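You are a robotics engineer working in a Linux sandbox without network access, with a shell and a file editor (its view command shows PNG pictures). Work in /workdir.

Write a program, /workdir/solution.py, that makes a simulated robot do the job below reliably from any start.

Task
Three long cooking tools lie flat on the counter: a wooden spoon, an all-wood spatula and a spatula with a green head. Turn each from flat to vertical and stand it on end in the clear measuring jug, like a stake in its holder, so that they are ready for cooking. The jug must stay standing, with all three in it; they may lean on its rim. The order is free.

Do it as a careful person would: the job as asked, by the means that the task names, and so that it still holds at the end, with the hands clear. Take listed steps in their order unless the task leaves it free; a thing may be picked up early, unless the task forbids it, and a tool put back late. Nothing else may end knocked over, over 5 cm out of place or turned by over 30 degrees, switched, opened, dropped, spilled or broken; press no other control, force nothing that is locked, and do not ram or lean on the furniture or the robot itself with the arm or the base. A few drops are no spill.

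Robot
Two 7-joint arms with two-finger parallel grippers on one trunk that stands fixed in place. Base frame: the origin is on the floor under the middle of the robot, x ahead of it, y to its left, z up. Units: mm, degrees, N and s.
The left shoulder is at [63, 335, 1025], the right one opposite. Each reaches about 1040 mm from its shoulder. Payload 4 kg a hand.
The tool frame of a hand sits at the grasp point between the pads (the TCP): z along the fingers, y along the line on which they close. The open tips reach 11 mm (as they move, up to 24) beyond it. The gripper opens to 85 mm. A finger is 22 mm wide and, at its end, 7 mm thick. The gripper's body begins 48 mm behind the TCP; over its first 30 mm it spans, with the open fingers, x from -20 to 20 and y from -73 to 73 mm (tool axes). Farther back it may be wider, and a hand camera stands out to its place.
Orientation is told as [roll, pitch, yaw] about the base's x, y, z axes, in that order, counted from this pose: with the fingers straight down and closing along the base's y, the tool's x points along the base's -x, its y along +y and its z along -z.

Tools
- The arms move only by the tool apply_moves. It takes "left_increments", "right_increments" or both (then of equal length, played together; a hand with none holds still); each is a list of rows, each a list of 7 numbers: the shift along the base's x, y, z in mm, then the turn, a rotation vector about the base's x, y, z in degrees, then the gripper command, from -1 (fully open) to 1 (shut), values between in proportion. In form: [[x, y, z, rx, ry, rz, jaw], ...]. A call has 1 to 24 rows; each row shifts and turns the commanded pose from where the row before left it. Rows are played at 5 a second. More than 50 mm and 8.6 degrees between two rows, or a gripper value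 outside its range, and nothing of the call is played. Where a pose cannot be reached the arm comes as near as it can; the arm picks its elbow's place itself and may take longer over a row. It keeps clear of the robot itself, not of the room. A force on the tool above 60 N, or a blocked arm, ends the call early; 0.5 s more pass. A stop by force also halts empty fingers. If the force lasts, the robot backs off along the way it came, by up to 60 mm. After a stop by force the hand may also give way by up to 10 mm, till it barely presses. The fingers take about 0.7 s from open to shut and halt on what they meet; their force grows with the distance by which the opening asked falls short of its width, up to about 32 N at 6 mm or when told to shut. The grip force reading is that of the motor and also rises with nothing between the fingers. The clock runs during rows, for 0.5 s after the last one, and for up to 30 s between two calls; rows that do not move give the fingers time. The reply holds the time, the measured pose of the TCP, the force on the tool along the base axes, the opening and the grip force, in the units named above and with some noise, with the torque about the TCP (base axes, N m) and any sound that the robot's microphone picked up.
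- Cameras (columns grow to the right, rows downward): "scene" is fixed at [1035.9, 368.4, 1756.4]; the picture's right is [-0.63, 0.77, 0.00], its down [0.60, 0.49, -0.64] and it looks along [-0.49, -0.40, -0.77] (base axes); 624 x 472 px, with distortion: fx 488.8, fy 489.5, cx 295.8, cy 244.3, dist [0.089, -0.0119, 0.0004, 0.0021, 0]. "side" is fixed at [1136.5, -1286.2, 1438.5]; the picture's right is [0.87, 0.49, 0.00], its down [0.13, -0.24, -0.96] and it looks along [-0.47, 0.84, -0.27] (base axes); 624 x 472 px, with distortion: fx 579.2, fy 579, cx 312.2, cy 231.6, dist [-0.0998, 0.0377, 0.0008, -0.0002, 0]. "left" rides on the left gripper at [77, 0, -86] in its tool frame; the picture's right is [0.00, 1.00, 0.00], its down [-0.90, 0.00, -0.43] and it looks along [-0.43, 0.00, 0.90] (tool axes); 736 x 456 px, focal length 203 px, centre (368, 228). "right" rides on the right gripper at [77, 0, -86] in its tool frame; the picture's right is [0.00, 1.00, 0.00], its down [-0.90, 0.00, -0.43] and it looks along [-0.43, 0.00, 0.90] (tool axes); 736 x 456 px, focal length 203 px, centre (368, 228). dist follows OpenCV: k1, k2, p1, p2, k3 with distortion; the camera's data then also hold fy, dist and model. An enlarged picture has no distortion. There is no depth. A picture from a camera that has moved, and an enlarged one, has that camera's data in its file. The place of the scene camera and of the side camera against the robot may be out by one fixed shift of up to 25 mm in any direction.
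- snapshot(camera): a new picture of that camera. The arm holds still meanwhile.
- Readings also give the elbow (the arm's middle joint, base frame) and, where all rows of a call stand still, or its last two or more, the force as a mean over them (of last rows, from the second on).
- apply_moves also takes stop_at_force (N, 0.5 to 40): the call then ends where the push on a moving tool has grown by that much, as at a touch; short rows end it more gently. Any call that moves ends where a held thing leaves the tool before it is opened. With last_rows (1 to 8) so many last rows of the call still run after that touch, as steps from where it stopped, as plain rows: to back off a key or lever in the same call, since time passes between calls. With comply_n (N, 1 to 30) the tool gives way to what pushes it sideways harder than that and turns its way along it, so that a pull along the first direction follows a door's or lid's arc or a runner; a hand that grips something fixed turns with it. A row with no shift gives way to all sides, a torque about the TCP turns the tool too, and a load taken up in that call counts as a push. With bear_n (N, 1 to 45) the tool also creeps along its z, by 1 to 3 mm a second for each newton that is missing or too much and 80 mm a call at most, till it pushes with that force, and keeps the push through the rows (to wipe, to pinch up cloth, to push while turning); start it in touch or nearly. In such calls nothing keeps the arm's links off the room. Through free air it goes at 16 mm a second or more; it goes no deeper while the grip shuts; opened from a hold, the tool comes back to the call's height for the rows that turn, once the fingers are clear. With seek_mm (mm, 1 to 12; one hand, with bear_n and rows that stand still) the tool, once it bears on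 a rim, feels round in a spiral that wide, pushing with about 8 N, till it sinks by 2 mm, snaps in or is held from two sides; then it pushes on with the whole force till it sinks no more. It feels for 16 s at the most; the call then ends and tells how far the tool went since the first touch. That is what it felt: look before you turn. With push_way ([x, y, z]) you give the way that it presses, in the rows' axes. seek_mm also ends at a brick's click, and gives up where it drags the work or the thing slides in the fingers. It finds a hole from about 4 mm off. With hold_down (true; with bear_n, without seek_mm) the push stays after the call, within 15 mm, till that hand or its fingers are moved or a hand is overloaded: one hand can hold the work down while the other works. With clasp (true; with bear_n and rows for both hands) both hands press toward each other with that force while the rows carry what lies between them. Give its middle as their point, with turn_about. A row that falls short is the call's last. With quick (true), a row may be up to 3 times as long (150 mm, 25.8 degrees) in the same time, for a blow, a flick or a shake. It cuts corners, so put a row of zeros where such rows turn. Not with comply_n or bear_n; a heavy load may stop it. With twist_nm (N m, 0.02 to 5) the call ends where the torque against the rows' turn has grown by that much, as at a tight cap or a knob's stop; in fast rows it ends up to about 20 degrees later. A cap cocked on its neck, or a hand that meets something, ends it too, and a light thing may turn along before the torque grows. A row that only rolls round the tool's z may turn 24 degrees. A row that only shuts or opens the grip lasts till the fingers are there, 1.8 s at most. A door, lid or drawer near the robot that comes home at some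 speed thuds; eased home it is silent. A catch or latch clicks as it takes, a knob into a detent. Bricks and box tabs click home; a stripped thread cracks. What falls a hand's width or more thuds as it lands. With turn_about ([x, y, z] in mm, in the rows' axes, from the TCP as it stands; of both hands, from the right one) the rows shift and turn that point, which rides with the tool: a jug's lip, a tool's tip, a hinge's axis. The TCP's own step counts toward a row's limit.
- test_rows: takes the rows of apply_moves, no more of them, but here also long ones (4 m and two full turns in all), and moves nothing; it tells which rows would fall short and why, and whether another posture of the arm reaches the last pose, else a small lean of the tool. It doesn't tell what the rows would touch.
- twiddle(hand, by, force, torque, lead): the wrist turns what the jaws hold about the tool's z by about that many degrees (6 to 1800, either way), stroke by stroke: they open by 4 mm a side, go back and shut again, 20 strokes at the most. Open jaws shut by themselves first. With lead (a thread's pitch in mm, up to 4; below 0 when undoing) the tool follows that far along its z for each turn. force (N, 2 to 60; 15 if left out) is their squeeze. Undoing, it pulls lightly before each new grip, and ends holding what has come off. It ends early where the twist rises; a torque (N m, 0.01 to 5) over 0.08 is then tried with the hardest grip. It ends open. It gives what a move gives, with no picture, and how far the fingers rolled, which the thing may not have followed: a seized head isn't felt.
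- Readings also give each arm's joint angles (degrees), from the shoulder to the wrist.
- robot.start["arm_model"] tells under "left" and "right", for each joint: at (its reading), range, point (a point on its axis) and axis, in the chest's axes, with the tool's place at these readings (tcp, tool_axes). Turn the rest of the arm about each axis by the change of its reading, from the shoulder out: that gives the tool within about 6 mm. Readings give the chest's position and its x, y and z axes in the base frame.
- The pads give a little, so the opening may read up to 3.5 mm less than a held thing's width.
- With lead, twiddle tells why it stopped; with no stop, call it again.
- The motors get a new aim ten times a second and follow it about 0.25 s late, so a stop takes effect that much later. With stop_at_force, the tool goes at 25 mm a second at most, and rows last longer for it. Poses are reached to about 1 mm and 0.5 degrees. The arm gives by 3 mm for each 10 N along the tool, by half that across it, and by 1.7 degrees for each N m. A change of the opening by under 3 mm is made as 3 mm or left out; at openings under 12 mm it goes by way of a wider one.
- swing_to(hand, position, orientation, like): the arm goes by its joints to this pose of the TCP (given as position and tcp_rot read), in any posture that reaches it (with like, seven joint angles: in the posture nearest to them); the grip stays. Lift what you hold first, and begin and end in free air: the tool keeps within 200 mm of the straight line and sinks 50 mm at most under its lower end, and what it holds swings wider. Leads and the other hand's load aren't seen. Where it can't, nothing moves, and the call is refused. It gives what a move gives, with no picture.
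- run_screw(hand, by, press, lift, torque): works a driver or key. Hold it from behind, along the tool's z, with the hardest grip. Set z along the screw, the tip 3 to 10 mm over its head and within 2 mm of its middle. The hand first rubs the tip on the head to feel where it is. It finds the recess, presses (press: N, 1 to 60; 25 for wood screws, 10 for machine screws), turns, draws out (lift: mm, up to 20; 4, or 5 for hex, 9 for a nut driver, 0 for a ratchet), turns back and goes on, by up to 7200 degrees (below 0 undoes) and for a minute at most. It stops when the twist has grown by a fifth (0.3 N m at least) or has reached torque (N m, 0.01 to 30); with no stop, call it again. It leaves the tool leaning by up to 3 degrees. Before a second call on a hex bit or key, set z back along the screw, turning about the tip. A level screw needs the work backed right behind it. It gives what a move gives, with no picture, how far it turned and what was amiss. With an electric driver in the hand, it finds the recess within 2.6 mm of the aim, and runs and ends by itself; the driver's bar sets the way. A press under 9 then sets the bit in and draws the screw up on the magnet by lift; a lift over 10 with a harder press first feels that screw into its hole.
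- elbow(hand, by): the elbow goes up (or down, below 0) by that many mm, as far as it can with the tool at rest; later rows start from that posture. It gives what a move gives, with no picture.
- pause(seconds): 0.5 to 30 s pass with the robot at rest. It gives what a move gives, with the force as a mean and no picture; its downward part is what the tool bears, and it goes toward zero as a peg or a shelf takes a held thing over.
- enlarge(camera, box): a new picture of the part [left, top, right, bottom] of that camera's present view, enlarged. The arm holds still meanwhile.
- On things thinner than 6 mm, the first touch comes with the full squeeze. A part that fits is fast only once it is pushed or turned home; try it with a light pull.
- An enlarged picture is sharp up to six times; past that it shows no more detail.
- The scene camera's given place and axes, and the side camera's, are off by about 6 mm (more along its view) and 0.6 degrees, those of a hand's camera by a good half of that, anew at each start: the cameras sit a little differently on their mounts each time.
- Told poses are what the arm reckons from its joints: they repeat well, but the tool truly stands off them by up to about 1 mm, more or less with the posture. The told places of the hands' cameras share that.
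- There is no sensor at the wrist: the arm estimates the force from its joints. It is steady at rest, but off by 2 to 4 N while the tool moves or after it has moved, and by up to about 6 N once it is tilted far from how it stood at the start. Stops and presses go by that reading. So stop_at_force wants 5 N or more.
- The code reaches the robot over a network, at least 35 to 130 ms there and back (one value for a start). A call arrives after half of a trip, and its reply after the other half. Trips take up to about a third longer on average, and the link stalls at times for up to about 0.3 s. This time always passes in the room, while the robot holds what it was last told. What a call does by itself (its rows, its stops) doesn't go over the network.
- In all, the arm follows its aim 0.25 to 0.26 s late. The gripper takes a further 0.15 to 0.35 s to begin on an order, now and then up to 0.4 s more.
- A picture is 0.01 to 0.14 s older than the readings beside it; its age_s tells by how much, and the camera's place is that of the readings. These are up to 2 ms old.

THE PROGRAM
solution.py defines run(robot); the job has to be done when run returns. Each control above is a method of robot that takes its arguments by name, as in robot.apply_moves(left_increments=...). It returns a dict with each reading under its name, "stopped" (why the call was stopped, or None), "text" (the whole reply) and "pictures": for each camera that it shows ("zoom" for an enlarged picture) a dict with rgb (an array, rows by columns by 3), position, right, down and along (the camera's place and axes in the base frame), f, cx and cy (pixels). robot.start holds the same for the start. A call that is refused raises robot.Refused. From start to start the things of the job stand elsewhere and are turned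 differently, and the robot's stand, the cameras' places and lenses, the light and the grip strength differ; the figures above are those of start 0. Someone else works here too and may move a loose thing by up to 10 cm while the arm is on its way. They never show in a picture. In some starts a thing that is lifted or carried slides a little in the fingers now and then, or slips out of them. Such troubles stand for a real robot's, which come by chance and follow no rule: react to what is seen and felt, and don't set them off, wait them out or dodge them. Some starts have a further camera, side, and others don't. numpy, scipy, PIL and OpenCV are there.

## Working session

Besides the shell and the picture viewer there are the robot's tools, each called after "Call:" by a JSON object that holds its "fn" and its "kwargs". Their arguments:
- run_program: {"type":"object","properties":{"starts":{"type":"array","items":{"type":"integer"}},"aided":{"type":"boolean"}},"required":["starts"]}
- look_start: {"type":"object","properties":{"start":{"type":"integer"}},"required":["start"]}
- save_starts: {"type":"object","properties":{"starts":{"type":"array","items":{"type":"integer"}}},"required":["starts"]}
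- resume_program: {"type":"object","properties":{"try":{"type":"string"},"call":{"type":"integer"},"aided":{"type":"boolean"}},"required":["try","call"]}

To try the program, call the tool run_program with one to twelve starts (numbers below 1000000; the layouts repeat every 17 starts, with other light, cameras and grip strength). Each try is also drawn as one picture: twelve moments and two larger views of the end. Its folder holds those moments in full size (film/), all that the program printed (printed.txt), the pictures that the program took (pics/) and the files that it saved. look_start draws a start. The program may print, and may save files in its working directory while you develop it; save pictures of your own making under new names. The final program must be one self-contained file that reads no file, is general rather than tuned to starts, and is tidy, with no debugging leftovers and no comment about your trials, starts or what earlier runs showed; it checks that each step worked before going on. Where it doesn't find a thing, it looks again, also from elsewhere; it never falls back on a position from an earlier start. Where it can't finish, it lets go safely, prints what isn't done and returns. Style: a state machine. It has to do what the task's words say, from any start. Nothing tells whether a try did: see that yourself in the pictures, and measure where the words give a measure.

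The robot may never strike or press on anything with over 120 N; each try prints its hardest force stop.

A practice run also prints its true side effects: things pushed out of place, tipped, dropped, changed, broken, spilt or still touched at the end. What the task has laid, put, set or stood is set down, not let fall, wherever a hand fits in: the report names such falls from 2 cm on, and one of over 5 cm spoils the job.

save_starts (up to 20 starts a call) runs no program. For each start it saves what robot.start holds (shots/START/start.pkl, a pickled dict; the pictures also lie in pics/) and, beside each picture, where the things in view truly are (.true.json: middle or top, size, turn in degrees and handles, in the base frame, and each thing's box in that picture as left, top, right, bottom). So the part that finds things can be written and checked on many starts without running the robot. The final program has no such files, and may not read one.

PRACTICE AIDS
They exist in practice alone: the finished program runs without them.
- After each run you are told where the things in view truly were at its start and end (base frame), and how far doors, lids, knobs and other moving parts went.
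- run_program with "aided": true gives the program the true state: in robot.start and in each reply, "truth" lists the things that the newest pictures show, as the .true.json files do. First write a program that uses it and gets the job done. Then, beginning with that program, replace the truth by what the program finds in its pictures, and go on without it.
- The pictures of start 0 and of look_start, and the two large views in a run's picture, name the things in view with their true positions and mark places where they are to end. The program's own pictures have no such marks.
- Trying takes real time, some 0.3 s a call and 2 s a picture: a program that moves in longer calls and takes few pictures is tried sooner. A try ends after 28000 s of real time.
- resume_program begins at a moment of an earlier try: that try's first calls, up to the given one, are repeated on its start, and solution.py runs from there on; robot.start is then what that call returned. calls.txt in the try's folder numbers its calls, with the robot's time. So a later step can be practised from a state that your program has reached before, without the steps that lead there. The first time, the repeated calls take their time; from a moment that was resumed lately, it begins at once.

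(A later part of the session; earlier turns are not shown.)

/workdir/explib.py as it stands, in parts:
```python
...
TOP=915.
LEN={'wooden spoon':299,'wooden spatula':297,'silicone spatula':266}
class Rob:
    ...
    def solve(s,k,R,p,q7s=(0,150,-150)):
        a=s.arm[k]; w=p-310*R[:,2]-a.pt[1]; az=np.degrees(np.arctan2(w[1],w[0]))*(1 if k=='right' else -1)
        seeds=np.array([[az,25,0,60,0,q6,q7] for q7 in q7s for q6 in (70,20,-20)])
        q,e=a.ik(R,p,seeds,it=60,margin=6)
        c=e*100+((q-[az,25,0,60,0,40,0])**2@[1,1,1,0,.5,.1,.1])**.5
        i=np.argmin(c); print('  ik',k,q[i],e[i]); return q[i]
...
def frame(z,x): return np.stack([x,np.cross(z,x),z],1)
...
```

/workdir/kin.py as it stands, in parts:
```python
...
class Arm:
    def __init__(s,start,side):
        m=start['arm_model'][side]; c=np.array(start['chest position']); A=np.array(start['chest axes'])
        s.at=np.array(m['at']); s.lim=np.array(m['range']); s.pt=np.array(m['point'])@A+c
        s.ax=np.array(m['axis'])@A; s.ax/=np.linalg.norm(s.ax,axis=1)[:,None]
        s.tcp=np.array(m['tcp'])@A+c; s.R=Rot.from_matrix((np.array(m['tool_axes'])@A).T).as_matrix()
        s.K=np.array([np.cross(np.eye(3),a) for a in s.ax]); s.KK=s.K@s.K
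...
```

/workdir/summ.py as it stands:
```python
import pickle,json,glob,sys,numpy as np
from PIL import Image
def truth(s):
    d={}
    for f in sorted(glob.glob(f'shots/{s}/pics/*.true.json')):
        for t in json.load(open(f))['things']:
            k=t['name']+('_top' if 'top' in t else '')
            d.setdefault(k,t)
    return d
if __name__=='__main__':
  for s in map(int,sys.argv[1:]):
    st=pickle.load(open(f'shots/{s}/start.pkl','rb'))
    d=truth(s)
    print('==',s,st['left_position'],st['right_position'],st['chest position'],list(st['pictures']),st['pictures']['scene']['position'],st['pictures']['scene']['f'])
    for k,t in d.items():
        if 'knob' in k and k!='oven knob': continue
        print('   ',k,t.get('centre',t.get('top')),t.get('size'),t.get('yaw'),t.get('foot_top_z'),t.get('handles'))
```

View /workdir/pics/s.png

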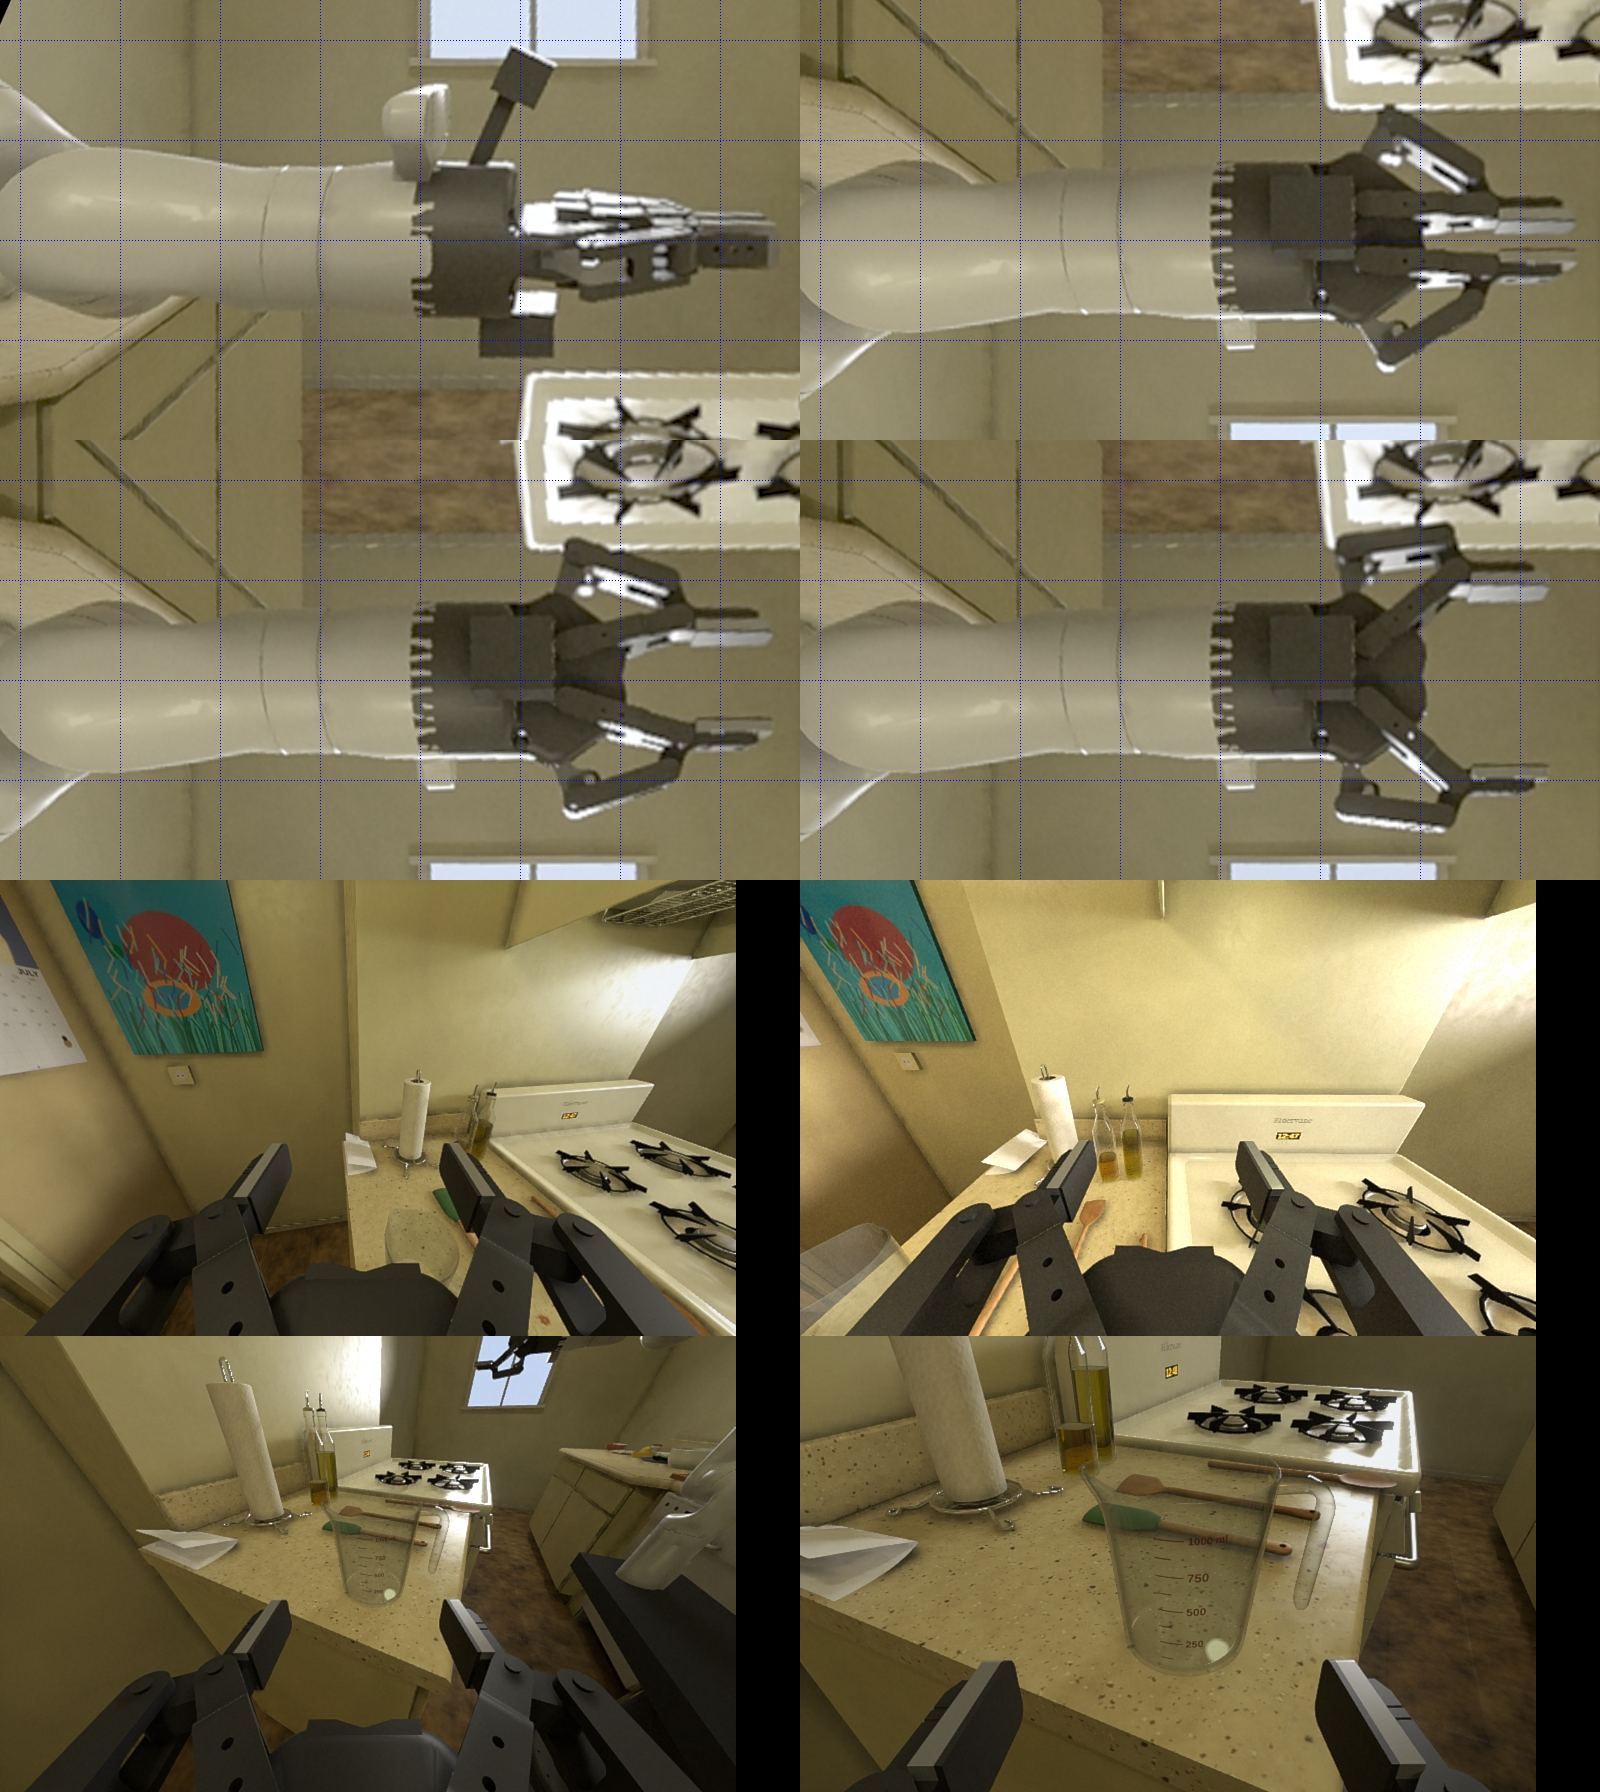

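```bash
mkdir -p /workdir/src; cd /workdir; cat > src/a_geometry.py <<'E'
"""Stand three cooking tools on end in a clear measuring jug.

Each tool is taken by the end of its handle, turned head down, lowered to the floor of the jug
and leant on the rim. One hand works while the camera of the other watches. Lengths are in mm,
angles in degrees, and a pose is a 4 x 4 matrix in the base frame.
"""
import itertools
import warnings
from dataclasses import dataclass

import cv2
import numpy as np
from scipy.spatial.distance import cdist
from scipy.spatial.transform import Rotation

# ------------------------------------------------------------------------------------ geometry

UP = np.array([0.0, 0.0, 1.0])
FINGERS_DOWN = np.diag([-1.0, 1.0, -1.0])


def heading(azimuth):
    a = np.radians(azimuth)
    return np.stack([np.cos(a), np.sin(a), np.zeros_like(a)], axis=-1)


def azimuth_of(v):
    return np.degrees(np.arctan2(v[..., 1], v[..., 0]))


def wrap(angle):
    return (angle + 180.0) % 360.0 - 180.0


def length(v):
    return np.linalg.norm(v, axis=-1)


def unit(v):
    return v / (length(v)[..., None] + 1e-9)


def turn(rotvec):
    return Rotation.from_rotvec(rotvec, degrees=True).as_matrix()


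def turn_between(a, b):
    """The rotation vector that turns pose a into pose b."""
    relative = b[..., :3, :3] @ np.swapaxes(a[..., :3, :3], -1, -2)
    return Rotation.from_matrix(relative).as_rotvec(degrees=True)


def pose_of(axes, origin):
    origin = np.asarray(origin, float)
    pose = np.zeros(np.broadcast_shapes(axes.shape[:-2], origin.shape[:-1]) + (4, 4))
    pose[..., :3, :3], pose[..., :3, 3], pose[..., 3, 3] = axes, origin, 1.0
    return pose


def axes_from(x, z):
    x, z = np.broadcast_arrays(x, z)
    return np.stack([x, np.cross(z, x), z], axis=-1)


def place(pose):
    return pose[..., :3, 3]


def shifted(pose, by):
    return pose_of(pose[..., :3, :3], place(pose) + by)


def carry_points(pose, points):
    return points @ np.swapaxes(pose[..., :3, :3], -1, -2) + place(pose)[..., None, :]


def between(a, b, steps):
    """Poses along the straight line from a (left out) to b."""
    share = np.linspace(0, 1, steps + 1)[1:, None]
    axes = turn(share * turn_between(a, b)) @ a[:3, :3]
    return pose_of(axes, place(a) + share * (place(b) - place(a)))


def grid(*values):
    return np.array(list(itertools.product(*values)), float)


def spheres_at(pose, spheres):
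    """Spheres (rows of x, y, z, radius) that are fixed to a pose, in the base frame."""
    centres = carry_points(pose, spheres[:, :3])
    return np.concatenate([centres, np.broadcast_to(spheres[:, 3:], centres.shape[:-1] + (1,))], -1)


def gap_between(spheres, others):
    """For each sphere, how far it stays from the nearest of the others."""
    flat = spheres.reshape(-1, 4)
    gap = (cdist(flat[:, :3], others[:, :3]) - others[:, 3]).min(axis=1, initial=1e3) - flat[:, 3]
    return gap.reshape(spheres.shape[:-1])


# -------------------------------------------------------------------------------------- things

COUNTER = 915.0            # nominal worktop height; the fingers feel for it at each pick
HANDLE_HEIGHT = 6.0        # of the axis of a lying tool over the worktop
JUG_FLOOR, JUG_RIM = COUNTER + 4.0, COUNTER + 145.0
JUG_BASE_RADIUS, JUG_RIM_RADIUS, JUG_WALL = 52.0, 60.0, 2.0


@dataclass(frozen=True)
class Tool:
    """A tool's frame sits at the tip of its head: x up the handle, y across the head."""
    name: str
    outline: tuple         # rows of: distance from the tip, half width, half thickness
    green_to: float        # the head is green up to this distance from the tip
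    flat_end: bool         # it stands on an edge, so it can lean only towards a face
    holds: tuple           # where to take the handle, best first
    neck: float            # where to take it for passing it to the other hand

    @property
    def size(self):
        return self.outline[-1][0]

    def section(self, s):
        at, width, thickness = np.array(self.outline).T
        return np.interp(s, at, width), np.interp(s, at, thickness)

    @property
    def spheres(self):
        s = np.linspace(6, self.size - 6, 17)
        width, thickness = self.section(s)
        radius = np.maximum(thickness, np.minimum(width, 9) * 0.8)
        return np.array([(x, y, 0, r) for x, w, r in zip(s, width, radius)
                         for y in (np.linspace(r - w, w - r, 4) if w > 10 else [0])])


TOOLS = (
    Tool("green spatula", ((0, 16, 2), (8, 26, 2.5), (80, 27, 5), (106, 12, 6), (108, 9, 5.5),
                           (259, 9, 5.5), (266, 4, 3)), 107, True, (232, 215), 125),
    Tool("wooden spatula", ((0, 20, 1.5), (8, 27, 1.5), (50, 27, 3), (74, 6, 5.5), (258, 6, 5.5),
                            (280, 9, 5.5), (292, 8, 5), (297, 3, 3)), 0, True, (243, 220), 110),
    Tool("wooden spoon", ((0, 6, 2), (8, 14, 5), (20, 21, 7), (40, 24, 8), (60, 20, 7), (75, 11, 6),
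                          (82, 6, 6), (293, 6, 6), (299, 3, 3)), 0, False, (250, 222), 112),
)


@dataclass
class Jug:
    centre: np.ndarray     # of its floor
    handle: float          # azimuth of its handle; the spout is opposite

    @property
    def spheres(self):
        """The handle and the spout, which stand out from the round body."""
        parts = [(out, 0, up, 16) for out, up in ((72, 118), (92, 112), (94, 88), (94, 64), (94, 42))]
        parts.append((-58, 0, 130, 16))
        return spheres_at(pose_of(turn(UP * self.handle), self.centre), np.array(parts, float))


def lying(tip, azimuth):
    """The pose of a flat tool whose handle points along this azimuth."""
    return pose_of(axes_from(heading(azimuth), -UP), tip)


def standing(foot, facing, lean):
    """The pose of a tool on end, a face towards an azimuth, tipped over by a rotation vector."""
    return pose_of(turn(lean) @ axes_from(UP, heading(facing)), foot)
E
cat > src/b_arms.py <<'E'


# ---------------------------------------------------------------------------------------- arms

SIDES = ("left", "right")
OTHER = {"left": "right", "right": "left"}
JAW_OPEN = 85.0
FINGER_REACH, FINGER_HALF_WIDTH = 24.0, 11.0
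LENS = np.array([77.0, 0.0, -86.0])
HEAD_POST = np.array([(0, 0, z, 60 if z < 1450 else 110) for z in range(800, 1600, 60)], float)


def hand_spheres(opening):
    """The hand in its own frame, the four spheres of the finger pads first."""
    half = opening / 2
    paired = [(0, half + 3, 14, 10), (0, half + 6, -4, 12), (0, half + 14, -25, 15),
              (0, 35 + 0.6 * half, -47, 17), (0, 52 + 0.25 * half, -68, 17), (0, 20, -68, 23),
              (81, 8, -98, 22), (57, 25, -152, 26)]
    single = [(-42, 0, -101, 27), (52, 0, -112, 14), (0, 0, -112, 42), (0, 0, -150, 42),
              (0, 0, -190, 43), (0, 0, -230, 44), (0, 0, -270, 48)]
    return np.array([(x, s * y, z, r) for x, y, z, r in paired for s in (1, -1)] + single, float)


class Arm:
    """The kinematics of one arm. Postures are rows of seven joint angles."""

    def __init__(self, start, side):
        model = start["arm_model"][side]
        chest, chest_axes = np.array(start["chest position"]), np.array(start["chest axes"])
        self.at, self.limits = np.array(model["at"]), np.array(model["range"])
        self.points = np.array(model["point"]) @ chest_axes + chest
        self.axes = unit(np.array(model["axis"]) @ chest_axes)
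        self.cross = np.array([np.cross(np.eye(3), axis) for axis in self.axes])
        tool_axes = Rotation.from_matrix((np.array(model["tool_axes"]) @ chest_axes).T).as_matrix()
        self.tcp = pose_of(tool_axes, np.array(model["tcp"]) @ chest_axes + chest)
        self.shoulder = np.append(self.points[0, :2], self.points[1, 2])
        self.upper, self.fore, self.hand = length(np.diff(
            [self.shoulder, self.points[3], self.points[5], place(self.tcp)], axis=0))
        self.sense = np.sign(self.axes[0, 2])

    def forward(self, postures):
        """The hand's pose, and the point and the axis of each joint."""
        change = np.radians(postures - self.at)[:, :, None, None]
        turns = np.eye(3) + np.sin(change) * self.cross + (1 - np.cos(change)) * (self.cross @ self.cross)
        points, axes = np.empty((2, len(postures), 7, 3))
        rotation, shift = np.eye(3), np.zeros(3)
        for j in range(7):
            points[:, j], axes[:, j] = rotation @ self.points[j] + shift, rotation @ self.axes[j]
            rotation = rotation @ turns[:, j]
            shift = points[:, j] - rotation @ self.points[j]
        return pose_of(rotation, shift) @ self.tcp, points, axes

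    def settle(self, postures, goals, rounds=5):
        """Move postures to the goal poses by the least joint motion; tell which got there."""
        for _ in range(rounds):
            now, points, axes = self.forward(postures)
            error = np.hstack([(place(goals) - place(now)) / 300, np.radians(turn_between(now, goals))])
            columns = np.concatenate([np.cross(axes, place(now)[:, None] - points) / 300, axes], axis=2)
            normal = np.swapaxes(columns, 1, 2) @ columns + 3e-4 * np.eye(6)
            step = (columns @ np.linalg.solve(normal, error[..., None]))[..., 0]
            postures = postures + np.degrees(step / np.maximum(1, np.abs(step).max(1, keepdims=True) / 0.4))
        return postures, length(error) < 0.005

    def strain(self, postures):
        """How awkward postures are; infinite where a joint is all but at its end."""
        room = np.minimum(postures - self.limits[:, 0], self.limits[:, 1] - postures)
        cost = ((np.maximum(0, 1 - room / (60, 30, 60, 30, 30, 22, 25))) ** 2).sum(axis=-1) * 3
        cost += (postures[..., 2] / 70) ** 2 + (postures[..., 4] / 170) ** 2
        cost += np.maximum(0, 1 - np.abs(postures[..., 5]) / 20)
        return np.where((room > (5, 5, 5, 10, 6, 5, 6)).all(axis=-1), cost, np.inf)

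    def postures_for(self, goals):
        """Elbow-up postures for each goal, with their strain: five elbow places, two wrist sides."""
        twists = np.radians([0, 25, -25, 50, -50])
        goals = np.repeat(goals, len(twists), axis=0)
        twist = np.resize(twists, len(goals))
        wrist = place(goals) - self.hand * goals[:, :3, 2] - self.shoulder
        bend = np.arccos(np.clip((length(wrist) ** 2 - self.upper ** 2 - self.fore ** 2)
                                 / (2 * self.upper * self.fore), -1, 1))
        ahead, aside = self.fore * np.sin(bend) * (np.cos(twist), np.sin(twist))
        out = np.sqrt(np.maximum(length(wrist[:, :2]) ** 2 - aside ** 2, 1))
        swing = np.arctan2(wrist[:, 1], wrist[:, 0]) - np.arctan2(aside, out)
        stoop = np.arctan2(out, wrist[:, 2]) - np.arctan2(ahead, self.upper + self.fore * np.cos(bend))
        postures = np.zeros((len(goals), 7))
        postures[:, :4] = np.degrees([self.sense * swing, stoop, -self.sense * twist, bend]).T
        straight, _, axes = self.forward(postures)
        basis = axes_from(np.cross(axes[:, 5], axes[:, 4]), axes[:, 4])
        rest = np.swapaxes(basis, 1, 2) @ turn(turn_between(straight, goals)) @ basis
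        postures[:, 4:] = Rotation.from_matrix(rest).as_euler("ZYZ", degrees=True)
        postures[:, 6] *= np.sign((axes[:, 6] * axes[:, 4]).sum(axis=1))
        flipped = postures * (1, 1, 1, 1, 1, -1, 1) + (0, 0, 0, 0, 180, 0, 180)
        postures, reached = self.settle(np.stack([postures, flipped], axis=1).reshape(-1, 7),
                                        np.repeat(goals, 2, axis=0))
        postures = wrap(postures).reshape(-1, 2 * len(twists), 7)
        return postures, np.where(reached.reshape(postures.shape[:2]), self.strain(postures), np.inf)

    def body(self, postures, opening, load=None):
        """Spheres that cover the hand, then the arm, then the load (spheres in the hand's frame)."""
        pose, points, _ = self.forward(postures)
        parts = [spheres_at(pose, hand_spheres(opening))]
        for a, b, radius in ((3, 5, 52.0), (1, 3, 58.0)):
            centres = np.linspace(points[:, a], points[:, b], 7, axis=1)[:, 1:]
            parts.append(np.concatenate([centres, np.full(centres.shape[:2] + (1,), radius)], axis=2))
        if load is not None:
            parts.append(spheres_at(pose, load))
        return np.concatenate(parts, axis=1)
E
cat > t3.py <<'E'
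import pickle,time,warnings
exec(open('src/a_geometry.py').read()+open('src/b_arms.py').read())
warnings.simplefilter('ignore')
from summ import truth
np.set_printoptions(precision=1,suppress=True,linewidth=170)
NAMES={'green spatula':'silicone spatula','wooden spatula':'wooden spatula','wooden spoon':'wooden spoon'}
def grip_of(a,g):
    r=np.radians(a); k=(24*np.cos(r)+11*abs(np.sin(r))+.5-6)/np.cos(r); R=turn([0,a,0])
    return pose_of(R,UP*k-g*R[:,0])
st=pickle.load(open('shots/0/start.pkl','rb')); arms={k:Arm(st,k) for k in SIDES}
for s in range(17):
    d=truth(s)
    for tool in TOOLS:
        t=d[NAMES[tool.name]]; c=np.array(t['centre']); c[2]=921
        T=lying(c+heading(t['yaw'])*tool.size/2,t['yaw']+180)
        out=[]
        for k in SIDES:
            for g in tool.holds:
                A=[30,25,20,15,10,5,0,-5,-10,-15,-20,-25,-30]
                G=np.array([T@np.linalg.inv(grip_of(a,g)) for a in A])
                t0=time.time();q,c=arms[k].postures_for(G); c=c.min(1)
                ok=[a for a,x in zip(A,c) if x<2.5]
                out.append(f"{k[0]}{g}:"+(f"{max(ok):3d}..{min(ok):3d}" if ok else '   -    '))
        print(s,tool.name.ljust(15),str(t['yaw']).rjust(6),'  '.join(out))
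print(time.time()-t0)
E
python3 t3.py
```

```text
0 green spatula      0.0 l232: 30..  0  l215: 30..  5  r232: 30.. 10  r215: 30.. 15
0 wooden spatula     0.0 l243: 30.. 15  l220: 30.. 15  r243: 30..  0  r220: 30..  5
0 wooden spoon    -176.0 l250:   -      l222:   -      r250:-10..-30  r222:-10..-30
1 green spatula      0.0 l232: 30..-30  l215: 30..-25  r232: 30..-30  r215: 30..-25
1 wooden spatula   170.0 l243:-20..-30  l220:-15..-30  r243:  0..-30  r220:  5..-30
1 wooden spoon      10.0 l250: 30.. 30  l222: 30.. 30  r250: 30..-25  r222: 30..-25
2 green spatula     76.0 l232: 25..-30  l215: 30..-30  r232: 30..  0  r215: 30..  0
2 wooden spatula   176.0 l243:   -      l220:-30..-30  r243:-15..-30  r220:-10..-30
2 wooden spoon       0.0 l250: 30.. 20  l222: 30.. 25  r250: 30..-20  r222: 30..-15
3 green spatula      8.0 l232: 30..-30  l215: 30..-30  r232: 30..-20  r215: 30..-15
3 wooden spatula   167.0 l243:-10..-30  l220: -5..-30  r243:  5..-30  r220: 10..-30
3 wooden spoon       0.0 l250: 30..  5  l222: 30.. 10  r250: 30..-25  r222: 30..-20
4 green spatula      2.0 l232: 30..-10  l215: 30..-10  r232: 30..  5  r215: 30..  5
4 wooden spatula     0.0 l243: 30.. 15  l220: 30.. 20  r243: 30..  5  r220: 30.. 10
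4 wooden spoon      -3.0 l250: 30.. 25  l222: 30.. 30  r250: 30..  0  r222: 30..  5
5 green spatula      4.0 l232: 30..-10  l215: 30..-10  r232: 30.. -5  r215: 30.. -5
5 wooden spatula     0.0 l243: 30.. -5  l220: 30..  0  r243: 30..-15  r220: 30..-10
5 wooden spoon       0.0 l250: 30.. 10  l222: 30.. 15  r250: 30..-20  r222: 30..-15
6 green spatula     -4.0 l232: 30.. -5  l215: 30.. -5  r232: 30..  0  r215: 30..  5
6 wooden spatula     0.0 l243: 30..  0  l220: 30..  5  r243: 30..-10  r220: 30.. -5
6 wooden spoon     168.0 l250:   -      l222:   -      r250:-20..-30  r222:-20..-30
7 green spatula      0.0 l232: 30..-20  l215: 30..-20  r232: 30..-20  r215: 30..-20
7 wooden spatula     0.0 l243: 30..-10  l220: 30.. -5  r243: 30..-25  r220: 30..-20
7 wooden spoon       0.0 l250: 30.. 10  l222: 30.. 15  r250: 30..-30  r222: 30..-25
8 green spatula    -98.0 l232: 30..-30  l215: 30..-30  r232:   -      r215:   -    
8 wooden spatula     0.0 l243: 30.. -5  l220: 30..  0  r243: 30..-15  r220: 30..-15
8 wooden spoon       0.0 l250: 30.. 10  l222: 30.. 15  r250: 30..-20  r222: 30..-20
9 green spatula      0.0 l232: 30..-10  l215: 30.. -5  r232: 30.. 10  r215: 30.. 15
9 wooden spatula   175.0 l243:-25..-30  l220:-25..-30  r243:-25..-30  r220:-20..-30
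9 wooden spoon       0.0 l250: 30.. 15  l222: 30.. 15  r250: 30..-10  r222: 30.. -5
10 green spatula      0.0 l232: 30..-10  l215: 30..-10  r232: 30..  0  r215: 30..  0
10 wooden spatula     0.0 l243: 30..  0  l220: 30..  5  r243: 30..-10  r220: 30.. -5
10 wooden spoon     -12.0 l250: 30.. 10  l222: 30.. 15  r250: 30..-20  r222: 30..-15
11 green spatula    -83.0 l232: 30..-30  l215: 30..-30  r232:   -      r215:   -    
11 wooden spatula     0.0 l243: 30.. 10  l220: 30.. 15  r243: 30.. -5  r220: 30..  0
11 wooden spoon       0.0 l250: 30.. 30  l222: 30.. 30  r250: 30..-10  r222: 30.. -5
12 green spatula      0.0 l232: 30..-25  l215: 30..-20  r232: 30..-15  r215: 30..-15
12 wooden spatula     0.0 l243: 30..-15  l220: 30..-10  r243: 30..-25  r220: 30..-20
12 wooden spoon    -176.0 l250:   -      l222:   -      r250:-10..-30  r222: -5..-30
13 green spatula    176.0 l232:-25..-30  l215:-25..-30  r232:   -      r215:-30..-30
13 wooden spatula     0.0 l243: 30.. 10  l220: 30.. 15  r243: 30.. -5  r220: 30..  0
13 wooden spoon      -3.0 l250: 30.. 30  l222:   -      r250: 30.. -5  r222: 30..  0
14 green spatula     42.0 l232: 30..-30  l215: 30..-30  r232: 30..-15  r215: 30..-10
14 wooden spatula     0.0 l243: 30.. 10  l220: 30.. 15  r243: 30..-15  r220: 30..-15
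14 wooden spoon      -2.0 l250:   -      l222:   -      r250: 30..-15  r222: 30..-10
15 green spatula   -161.0 l232:-10..-30  l215:-10..-30  r232:-15..-30  r215:-10..-30
15 wooden spatula  -179.0 l243:   -      l220:-30..-30  r243:-10..-30  r220: -5..-30
15 wooden spoon    -173.0 l250:   -      l222:   -      r250:  0..-30  r222:  5..-30
16 green spatula    -69.0 l232: 30..-30  l215: 30..-30  r232:-10..-30  r215:-10..-30
16 wooden spatula  -176.0 l243:-25..-30  l220:-25..-30  r243: -5..-30  r220: -5..-30
16 wooden spoon       9.0 l250:   -      l222:   -      r250: 30..-15  r222: 30..-15
0.004851579666137695
```

```bash
cd /workdir; ls; ls src runs shots; cat src/a_geometry.py
```

```text
dev.py
exp1.py
exp2.py
exp3.py
explib.py
kin.py
pics
runs
sheet.py
shots
solution.py
src
start0
summ.py
t1.py
t2.py
t3.py
runs:
002_start0
003_start10
004_start15
004_start6
004_start7
004_start9
005_start10
005_start12
005_start6
005_start7
006_start0

shots:
0
1
10
11
12
13
14
15
16
2
3
4
5
6
7
8
9

src:
a_geometry.py
b_arms.py
"""Stand three cooking tools on end in a clear measuring jug.

Each tool is taken by the end of its handle, turned head down, lowered to the floor of the jug
and leant on the rim. One hand works while the camera of the other watches. Lengths are in mm,
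angles in degrees, and a pose is a 4 x 4 matrix in the base frame.
"""
import itertools
import warnings
from dataclasses import dataclass

import cv2
import numpy as np
from scipy.spatial.distance import cdist
from scipy.spatial.transform import Rotation

# ------------------------------------------------------------------------------------ geometry

UP = np.array([0.0, 0.0, 1.0])
FINGERS_DOWN = np.diag([-1.0, 1.0, -1.0])


def heading(azimuth):
    a = np.radians(azimuth)
    return np.stack([np.cos(a), np.sin(a), np.zeros_like(a)], axis=-1)


def azimuth_of(v):
    return np.degrees(np.arctan2(v[..., 1], v[..., 0]))


def wrap(angle):
    return (angle + 180.0) % 360.0 - 180.0


def length(v):
    return np.linalg.norm(v, axis=-1)


def unit(v):
    return v / (length(v)[..., None] + 1e-9)


def turn(rotvec):
    return Rotation.from_rotvec(rotvec, degrees=True).as_matrix()


def turn_between(a, b):
    """The rotation vector that turns pose a into pose b."""
    relative = b[..., :3, :3] @ np.swapaxes(a[..., :3, :3], -1, -2)
    return Rotation.from_matrix(relative).as_rotvec(degrees=True)


def pose_of(axes, origin):
    origin = np.asarray(origin, float)
    pose = np.zeros(np.broadcast_shapes(axes.shape[:-2], origin.shape[:-1]) + (4, 4))
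    pose[..., :3, :3], pose[..., :3, 3], pose[..., 3, 3] = axes, origin, 1.0
    return pose


def axes_from(x, z):
    x, z = np.broadcast_arrays(x, z)
    return np.stack([x, np.cross(z, x), z], axis=-1)


def place(pose):
    return pose[..., :3, 3]


def shifted(pose, by):
    return pose_of(pose[..., :3, :3], place(pose) + by)


def carry_points(pose, points):
    return points @ np.swapaxes(pose[..., :3, :3], -1, -2) + place(pose)[..., None, :]


def between(a, b, steps):
    """Poses along the straight line from a (left out) to b."""
    share = np.linspace(0, 1, steps + 1)[1:, None]
    axes = turn(share * turn_between(a, b)) @ a[:3, :3]
    return pose_of(axes, place(a) + share * (place(b) - place(a)))


def grid(*values):
    return np.array(list(itertools.product(*values)), float)


def spheres_at(pose, spheres):
    """Spheres (rows of x, y, z, radius) that are fixed to a pose, in the base frame."""
    centres = carry_points(pose, spheres[:, :3])
    return np.concatenate([centres, np.broadcast_to(spheres[:, 3:], centres.shape[:-1] + (1,))], -1)


def gap_between(spheres, others):
    """For each sphere, how far it stays from the nearest of the others."""
    flat = spheres.reshape(-1, 4)
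    gap = (cdist(flat[:, :3], others[:, :3]) - others[:, 3]).min(axis=1, initial=1e3) - flat[:, 3]
    return gap.reshape(spheres.shape[:-1])


# -------------------------------------------------------------------------------------- things

COUNTER = 915.0            # nominal worktop height; the fingers feel for it at each pick
HANDLE_HEIGHT = 6.0        # of the axis of a lying tool over the worktop
JUG_FLOOR, JUG_RIM = COUNTER + 4.0, COUNTER + 145.0
JUG_BASE_RADIUS, JUG_RIM_RADIUS, JUG_WALL = 52.0, 60.0, 2.0


@dataclass(frozen=True)
class Tool:
    """A tool's frame sits at the tip of its head: x up the handle, y across the head."""
    name: str
    outline: tuple         # rows of: distance from the tip, half width, half thickness
    green_to: float        # the head is green up to this distance from the tip
    flat_end: bool         # it stands on an edge, so it can lean only towards a face
    holds: tuple           # where to take the handle, best first
    neck: float            # where to take it for passing it to the other hand

    @property
    def size(self):
        return self.outline[-1][0]

    def section(self, s):
        at, width, thickness = np.array(self.outline).T
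        return np.interp(s, at, width), np.interp(s, at, thickness)

    @property
    def spheres(self):
        s = np.linspace(6, self.size - 6, 17)
        width, thickness = self.section(s)
        radius = np.maximum(thickness, np.minimum(width, 9) * 0.8)
        return np.array([(x, y, 0, r) for x, w, r in zip(s, width, radius)
                         for y in (np.linspace(r - w, w - r, 4) if w > 10 else [0])])


TOOLS = (
    Tool("green spatula", ((0, 16, 2), (8, 26, 2.5), (80, 27, 5), (106, 12, 6), (108, 9, 5.5),
                           (259, 9, 5.5), (266, 4, 3)), 107, True, (232, 215), 125),
    Tool("wooden spatula", ((0, 20, 1.5), (8, 27, 1.5), (50, 27, 3), (74, 6, 5.5), (258, 6, 5.5),
                            (280, 9, 5.5), (292, 8, 5), (297, 3, 3)), 0, True, (243, 220), 110),
    Tool("wooden spoon", ((0, 6, 2), (8, 14, 5), (20, 21, 7), (40, 24, 8), (60, 20, 7), (75, 11, 6),
                          (82, 6, 6), (293, 6, 6), (299, 3, 3)), 0, False, (250, 222), 112),
)


@dataclass
class Jug:
    centre: np.ndarray     # of its floor
    handle: float          # azimuth of its handle; the spout is opposite

    @property
    def spheres(self):
        """The handle and the spout, which stand out from the round body."""
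        parts = [(out, 0, up, 16) for out, up in ((72, 118), (92, 112), (94, 88), (94, 64), (94, 42))]
        parts.append((-58, 0, 130, 16))
        return spheres_at(pose_of(turn(UP * self.handle), self.centre), np.array(parts, float))


def lying(tip, azimuth):
    """The pose of a flat tool whose handle points along this azimuth."""
    return pose_of(axes_from(heading(azimuth), -UP), tip)


def standing(foot, facing, lean):
    """The pose of a tool on end, a face towards an azimuth, tipped over by a rotation vector."""
    return pose_of(turn(lean) @ axes_from(UP, heading(facing)), foot)
```

```bash
cd /workdir; cat src/b_arms.py; cat t3.py; cat summ.py dev.py sheet.py
```

```text
# ---------------------------------------------------------------------------------------- arms

SIDES = ("left", "right")
OTHER = {"left": "right", "right": "left"}
JAW_OPEN = 85.0
FINGER_REACH, FINGER_HALF_WIDTH = 24.0, 11.0
LENS = np.array([77.0, 0.0, -86.0])
HEAD_POST = np.array([(0, 0, z, 60 if z < 1450 else 110) for z in range(800, 1600, 60)], float)


def hand_spheres(opening):
    """The hand in its own frame, the four spheres of the finger pads first."""
    half = opening / 2
    paired = [(0, half + 3, 14, 10), (0, half + 6, -4, 12), (0, half + 14, -25, 15),
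              (0, 35 + 0.6 * half, -47, 17), (0, 52 + 0.25 * half, -68, 17), (0, 20, -68, 23),
              (81, 8, -98, 22), (57, 25, -152, 26)]
    single = [(-42, 0, -101, 27), (52, 0, -112, 14), (0, 0, -112, 42), (0, 0, -150, 42),
              (0, 0, -190, 43), (0, 0, -230, 44), (0, 0, -270, 48)]
    return np.array([(x, s * y, z, r) for x, y, z, r in paired for s in (1, -1)] + single, float)


class Arm:
    """The kinematics of one arm. Postures are rows of seven joint angles."""

    def __init__(self, start, side):
        model = start["arm_model"][side]
        chest, chest_axes = np.array(start["chest position"]), np.array(start["chest axes"])
        self.at, self.limits = np.array(model["at"]), np.array(model["range"])
        self.points = np.array(model["point"]) @ chest_axes + chest
        self.axes = unit(np.array(model["axis"]) @ chest_axes)
        self.cross = np.array([np.cross(np.eye(3), axis) for axis in self.axes])
        tool_axes = Rotation.from_matrix((np.array(model["tool_axes"]) @ chest_axes).T).as_matrix()
        self.tcp = pose_of(tool_axes, np.array(model["tcp"]) @ chest_axes + chest)
        self.shoulder = np.append(self.points[0, :2], self.points[1, 2])
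        self.upper, self.fore, self.hand = length(np.diff(
            [self.shoulder, self.points[3], self.points[5], place(self.tcp)], axis=0))
        self.sense = np.sign(self.axes[0, 2])

    def forward(self, postures):
        """The hand's pose, and the point and the axis of each joint."""
        change = np.radians(postures - self.at)[:, :, None, None]
        turns = np.eye(3) + np.sin(change) * self.cross + (1 - np.cos(change)) * (self.cross @ self.cross)
        points, axes = np.empty((2, len(postures), 7, 3))
        rotation, shift = np.eye(3), np.zeros(3)
        for j in range(7):
            points[:, j], axes[:, j] = rotation @ self.points[j] + shift, rotation @ self.axes[j]
            rotation = rotation @ turns[:, j]
            shift = points[:, j] - rotation @ self.points[j]
        return pose_of(rotation, shift) @ self.tcp, points, axes

    def settle(self, postures, goals, rounds=5):
        """Move postures to the goal poses by the least joint motion; tell which got there."""
        for _ in range(rounds):
            now, points, axes = self.forward(postures)
            error = np.hstack([(place(goals) - place(now)) / 300, np.radians(turn_between(now, goals))])
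            columns = np.concatenate([np.cross(axes, place(now)[:, None] - points) / 300, axes], axis=2)
            normal = np.swapaxes(columns, 1, 2) @ columns + 3e-4 * np.eye(6)
            step = (columns @ np.linalg.solve(normal, error[..., None]))[..., 0]
            postures = postures + np.degrees(step / np.maximum(1, np.abs(step).max(1, keepdims=True) / 0.4))
        return postures, length(error) < 0.005

    def strain(self, postures):
        """How awkward postures are; infinite where a joint is all but at its end."""
        room = np.minimum(postures - self.limits[:, 0], self.limits[:, 1] - postures)
        cost = ((np.maximum(0, 1 - room / (60, 30, 60, 30, 30, 22, 25))) ** 2).sum(axis=-1) * 3
        cost += (postures[..., 2] / 70) ** 2 + (postures[..., 4] / 170) ** 2
        cost += np.maximum(0, 1 - np.abs(postures[..., 5]) / 20)
        return np.where((room > (5, 5, 5, 10, 6, 5, 6)).all(axis=-1), cost, np.inf)

    def postures_for(self, goals):
        """Elbow-up postures for each goal, with their strain: five elbow places, two wrist sides."""
        twists = np.radians([0, 25, -25, 50, -50])
        goals = np.repeat(goals, len(twists), axis=0)
        twist = np.resize(twists, len(goals))
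        wrist = place(goals) - self.hand * goals[:, :3, 2] - self.shoulder
        bend = np.arccos(np.clip((length(wrist) ** 2 - self.upper ** 2 - self.fore ** 2)
                                 / (2 * self.upper * self.fore), -1, 1))
        ahead, aside = self.fore * np.sin(bend) * (np.cos(twist), np.sin(twist))
        out = np.sqrt(np.maximum(length(wrist[:, :2]) ** 2 - aside ** 2, 1))
        swing = np.arctan2(wrist[:, 1], wrist[:, 0]) - np.arctan2(aside, out)
        stoop = np.arctan2(out, wrist[:, 2]) - np.arctan2(ahead, self.upper + self.fore * np.cos(bend))
        postures = np.zeros((len(goals), 7))
        postures[:, :4] = np.degrees([self.sense * swing, stoop, -self.sense * twist, bend]).T
        straight, _, axes = self.forward(postures)
        basis = axes_from(np.cross(axes[:, 5], axes[:, 4]), axes[:, 4])
        rest = np.swapaxes(basis, 1, 2) @ turn(turn_between(straight, goals)) @ basis
        postures[:, 4:] = Rotation.from_matrix(rest).as_euler("ZYZ", degrees=True)
        postures[:, 6] *= np.sign((axes[:, 6] * axes[:, 4]).sum(axis=1))
        flipped = postures * (1, 1, 1, 1, 1, -1, 1) + (0, 0, 0, 0, 180, 0, 180)
        postures, reached = self.settle(np.stack([postures, flipped], axis=1).reshape(-1, 7),
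                                        np.repeat(goals, 2, axis=0))
        postures = wrap(postures).reshape(-1, 2 * len(twists), 7)
        return postures, np.where(reached.reshape(postures.shape[:2]), self.strain(postures), np.inf)

    def body(self, postures, opening, load=None):
        """Spheres that cover the hand, then the arm, then the load (spheres in the hand's frame)."""
        pose, points, _ = self.forward(postures)
        parts = [spheres_at(pose, hand_spheres(opening))]
        for a, b, radius in ((3, 5, 52.0), (1, 3, 58.0)):
            centres = np.linspace(points[:, a], points[:, b], 7, axis=1)[:, 1:]
            parts.append(np.concatenate([centres, np.full(centres.shape[:2] + (1,), radius)], axis=2))
        if load is not None:
            parts.append(spheres_at(pose, load))
        return np.concatenate(parts, axis=1)
import pickle,time,warnings
exec(open('src/a_geometry.py').read()+open('src/b_arms.py').read())
warnings.simplefilter('ignore')
from summ import truth
np.set_printoptions(precision=1,suppress=True,linewidth=170)
NAMES={'green spatula':'silicone spatula','wooden spatula':'wooden spatula','wooden spoon':'wooden spoon'}
def grip_of(a,g):
    r=np.radians(a); k=(24*np.cos(r)+11*abs(np.sin(r))+.5-6)/np.cos(r); R=turn([0,a,0])
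    return pose_of(R,UP*k-g*R[:,0])
st=pickle.load(open('shots/0/start.pkl','rb')); arms={k:Arm(st,k) for k in SIDES}
for s in range(17):
    d=truth(s)
    for tool in TOOLS:
        t=d[NAMES[tool.name]]; c=np.array(t['centre']); c[2]=921
        T=lying(c+heading(t['yaw'])*tool.size/2,t['yaw']+180)
        out=[]
        for k in SIDES:
            for g in tool.holds:
                A=[30,25,20,15,10,5,0,-5,-10,-15,-20,-25,-30]
                G=np.array([T@np.linalg.inv(grip_of(a,g)) for a in A])
                t0=time.time();q,c=arms[k].postures_for(G); c=c.min(1)
                ok=[a for a,x in zip(A,c) if x<2.5]
                out.append(f"{k[0]}{g}:"+(f"{max(ok):3d}..{min(ok):3d}" if ok else '   -    '))
        print(s,tool.name.ljust(15),str(t['yaw']).rjust(6),'  '.join(out))
print(time.time()-t0)
import pickle,json,glob,sys,numpy as np
from PIL import Image
def truth(s):
    d={}
    for f in sorted(glob.glob(f'shots/{s}/pics/*.true.json')):
        for t in json.load(open(f))['things']:
            k=t['name']+('_top' if 'top' in t else '')
            d.setdefault(k,t)
    return d
if __name__=='__main__':
  for s in map(int,sys.argv[1:]):
    st=pickle.load(open(f'shots/{s}/start.pkl','rb'))
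    d=truth(s)
    print('==',s,st['left_position'],st['right_position'],st['chest position'],list(st['pictures']),st['pictures']['scene']['position'],st['pictures']['scene']['f'])
    for k,t in d.items():
        if 'knob' in k and k!='oven knob': continue
        print('   ',k,t.get('centre',t.get('top')),t.get('size'),t.get('yaw'),t.get('foot_top_z'),t.get('handles'))
import numpy as np, cv2, pickle, json
from PIL import Image
def project(p, P):
    d=np.asarray(P,float)-np.asarray(p['position'],float)
    z=d@np.asarray(p['along']); x=d@np.asarray(p['right'])/z; y=d@np.asarray(p['down'])/z
    if p.get('dist') is not None:
        k1,k2,p1,p2,k3=p['dist']; r2=x*x+y*y; s=1+k1*r2+k2*r2*r2+k3*r2**3
        x,y=x*s+2*p1*x*y+p2*(r2+2*x*x), y*s+p1*(r2+2*y*y)+2*p2*x*y
    return np.stack([p['f']*x+p['cx'],p.get('fy',p['f'])*y+p['cy']],-1)
def loadpic(path):
    p=json.load(open(path+'.json')); p={k:(np.array(v) if isinstance(v,list) else v) for k,v in p.items()}
    p['rgb']=np.array(Image.open(path+'.png').convert('RGB')); return p
def sample(p,P):
    uv=(project(p,P)-0.5).astype(np.float32)
    return cv2.remap(p['rgb'],uv[...,0],uv[...,1],cv2.INTER_CUBIC)
import sys
from PIL import Image
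out=sys.argv[1]; cols=int(sys.argv[2]); fs=sys.argv[3:]
ims=[Image.open(f).convert('RGB') for f in fs]
w=max(i.width for i in ims); h=max(i.height for i in ims)
S=Image.new('RGB',(w*cols,h*((len(ims)+cols-1)//cols)))
for k,i in enumerate(ims): S.paste(i,(w*(k%cols),h*(k//cols)))
if S.width>2000: S=S.resize((2000,int(S.height*2000/S.width)),Image.LANCZOS)
S.save(out)
```

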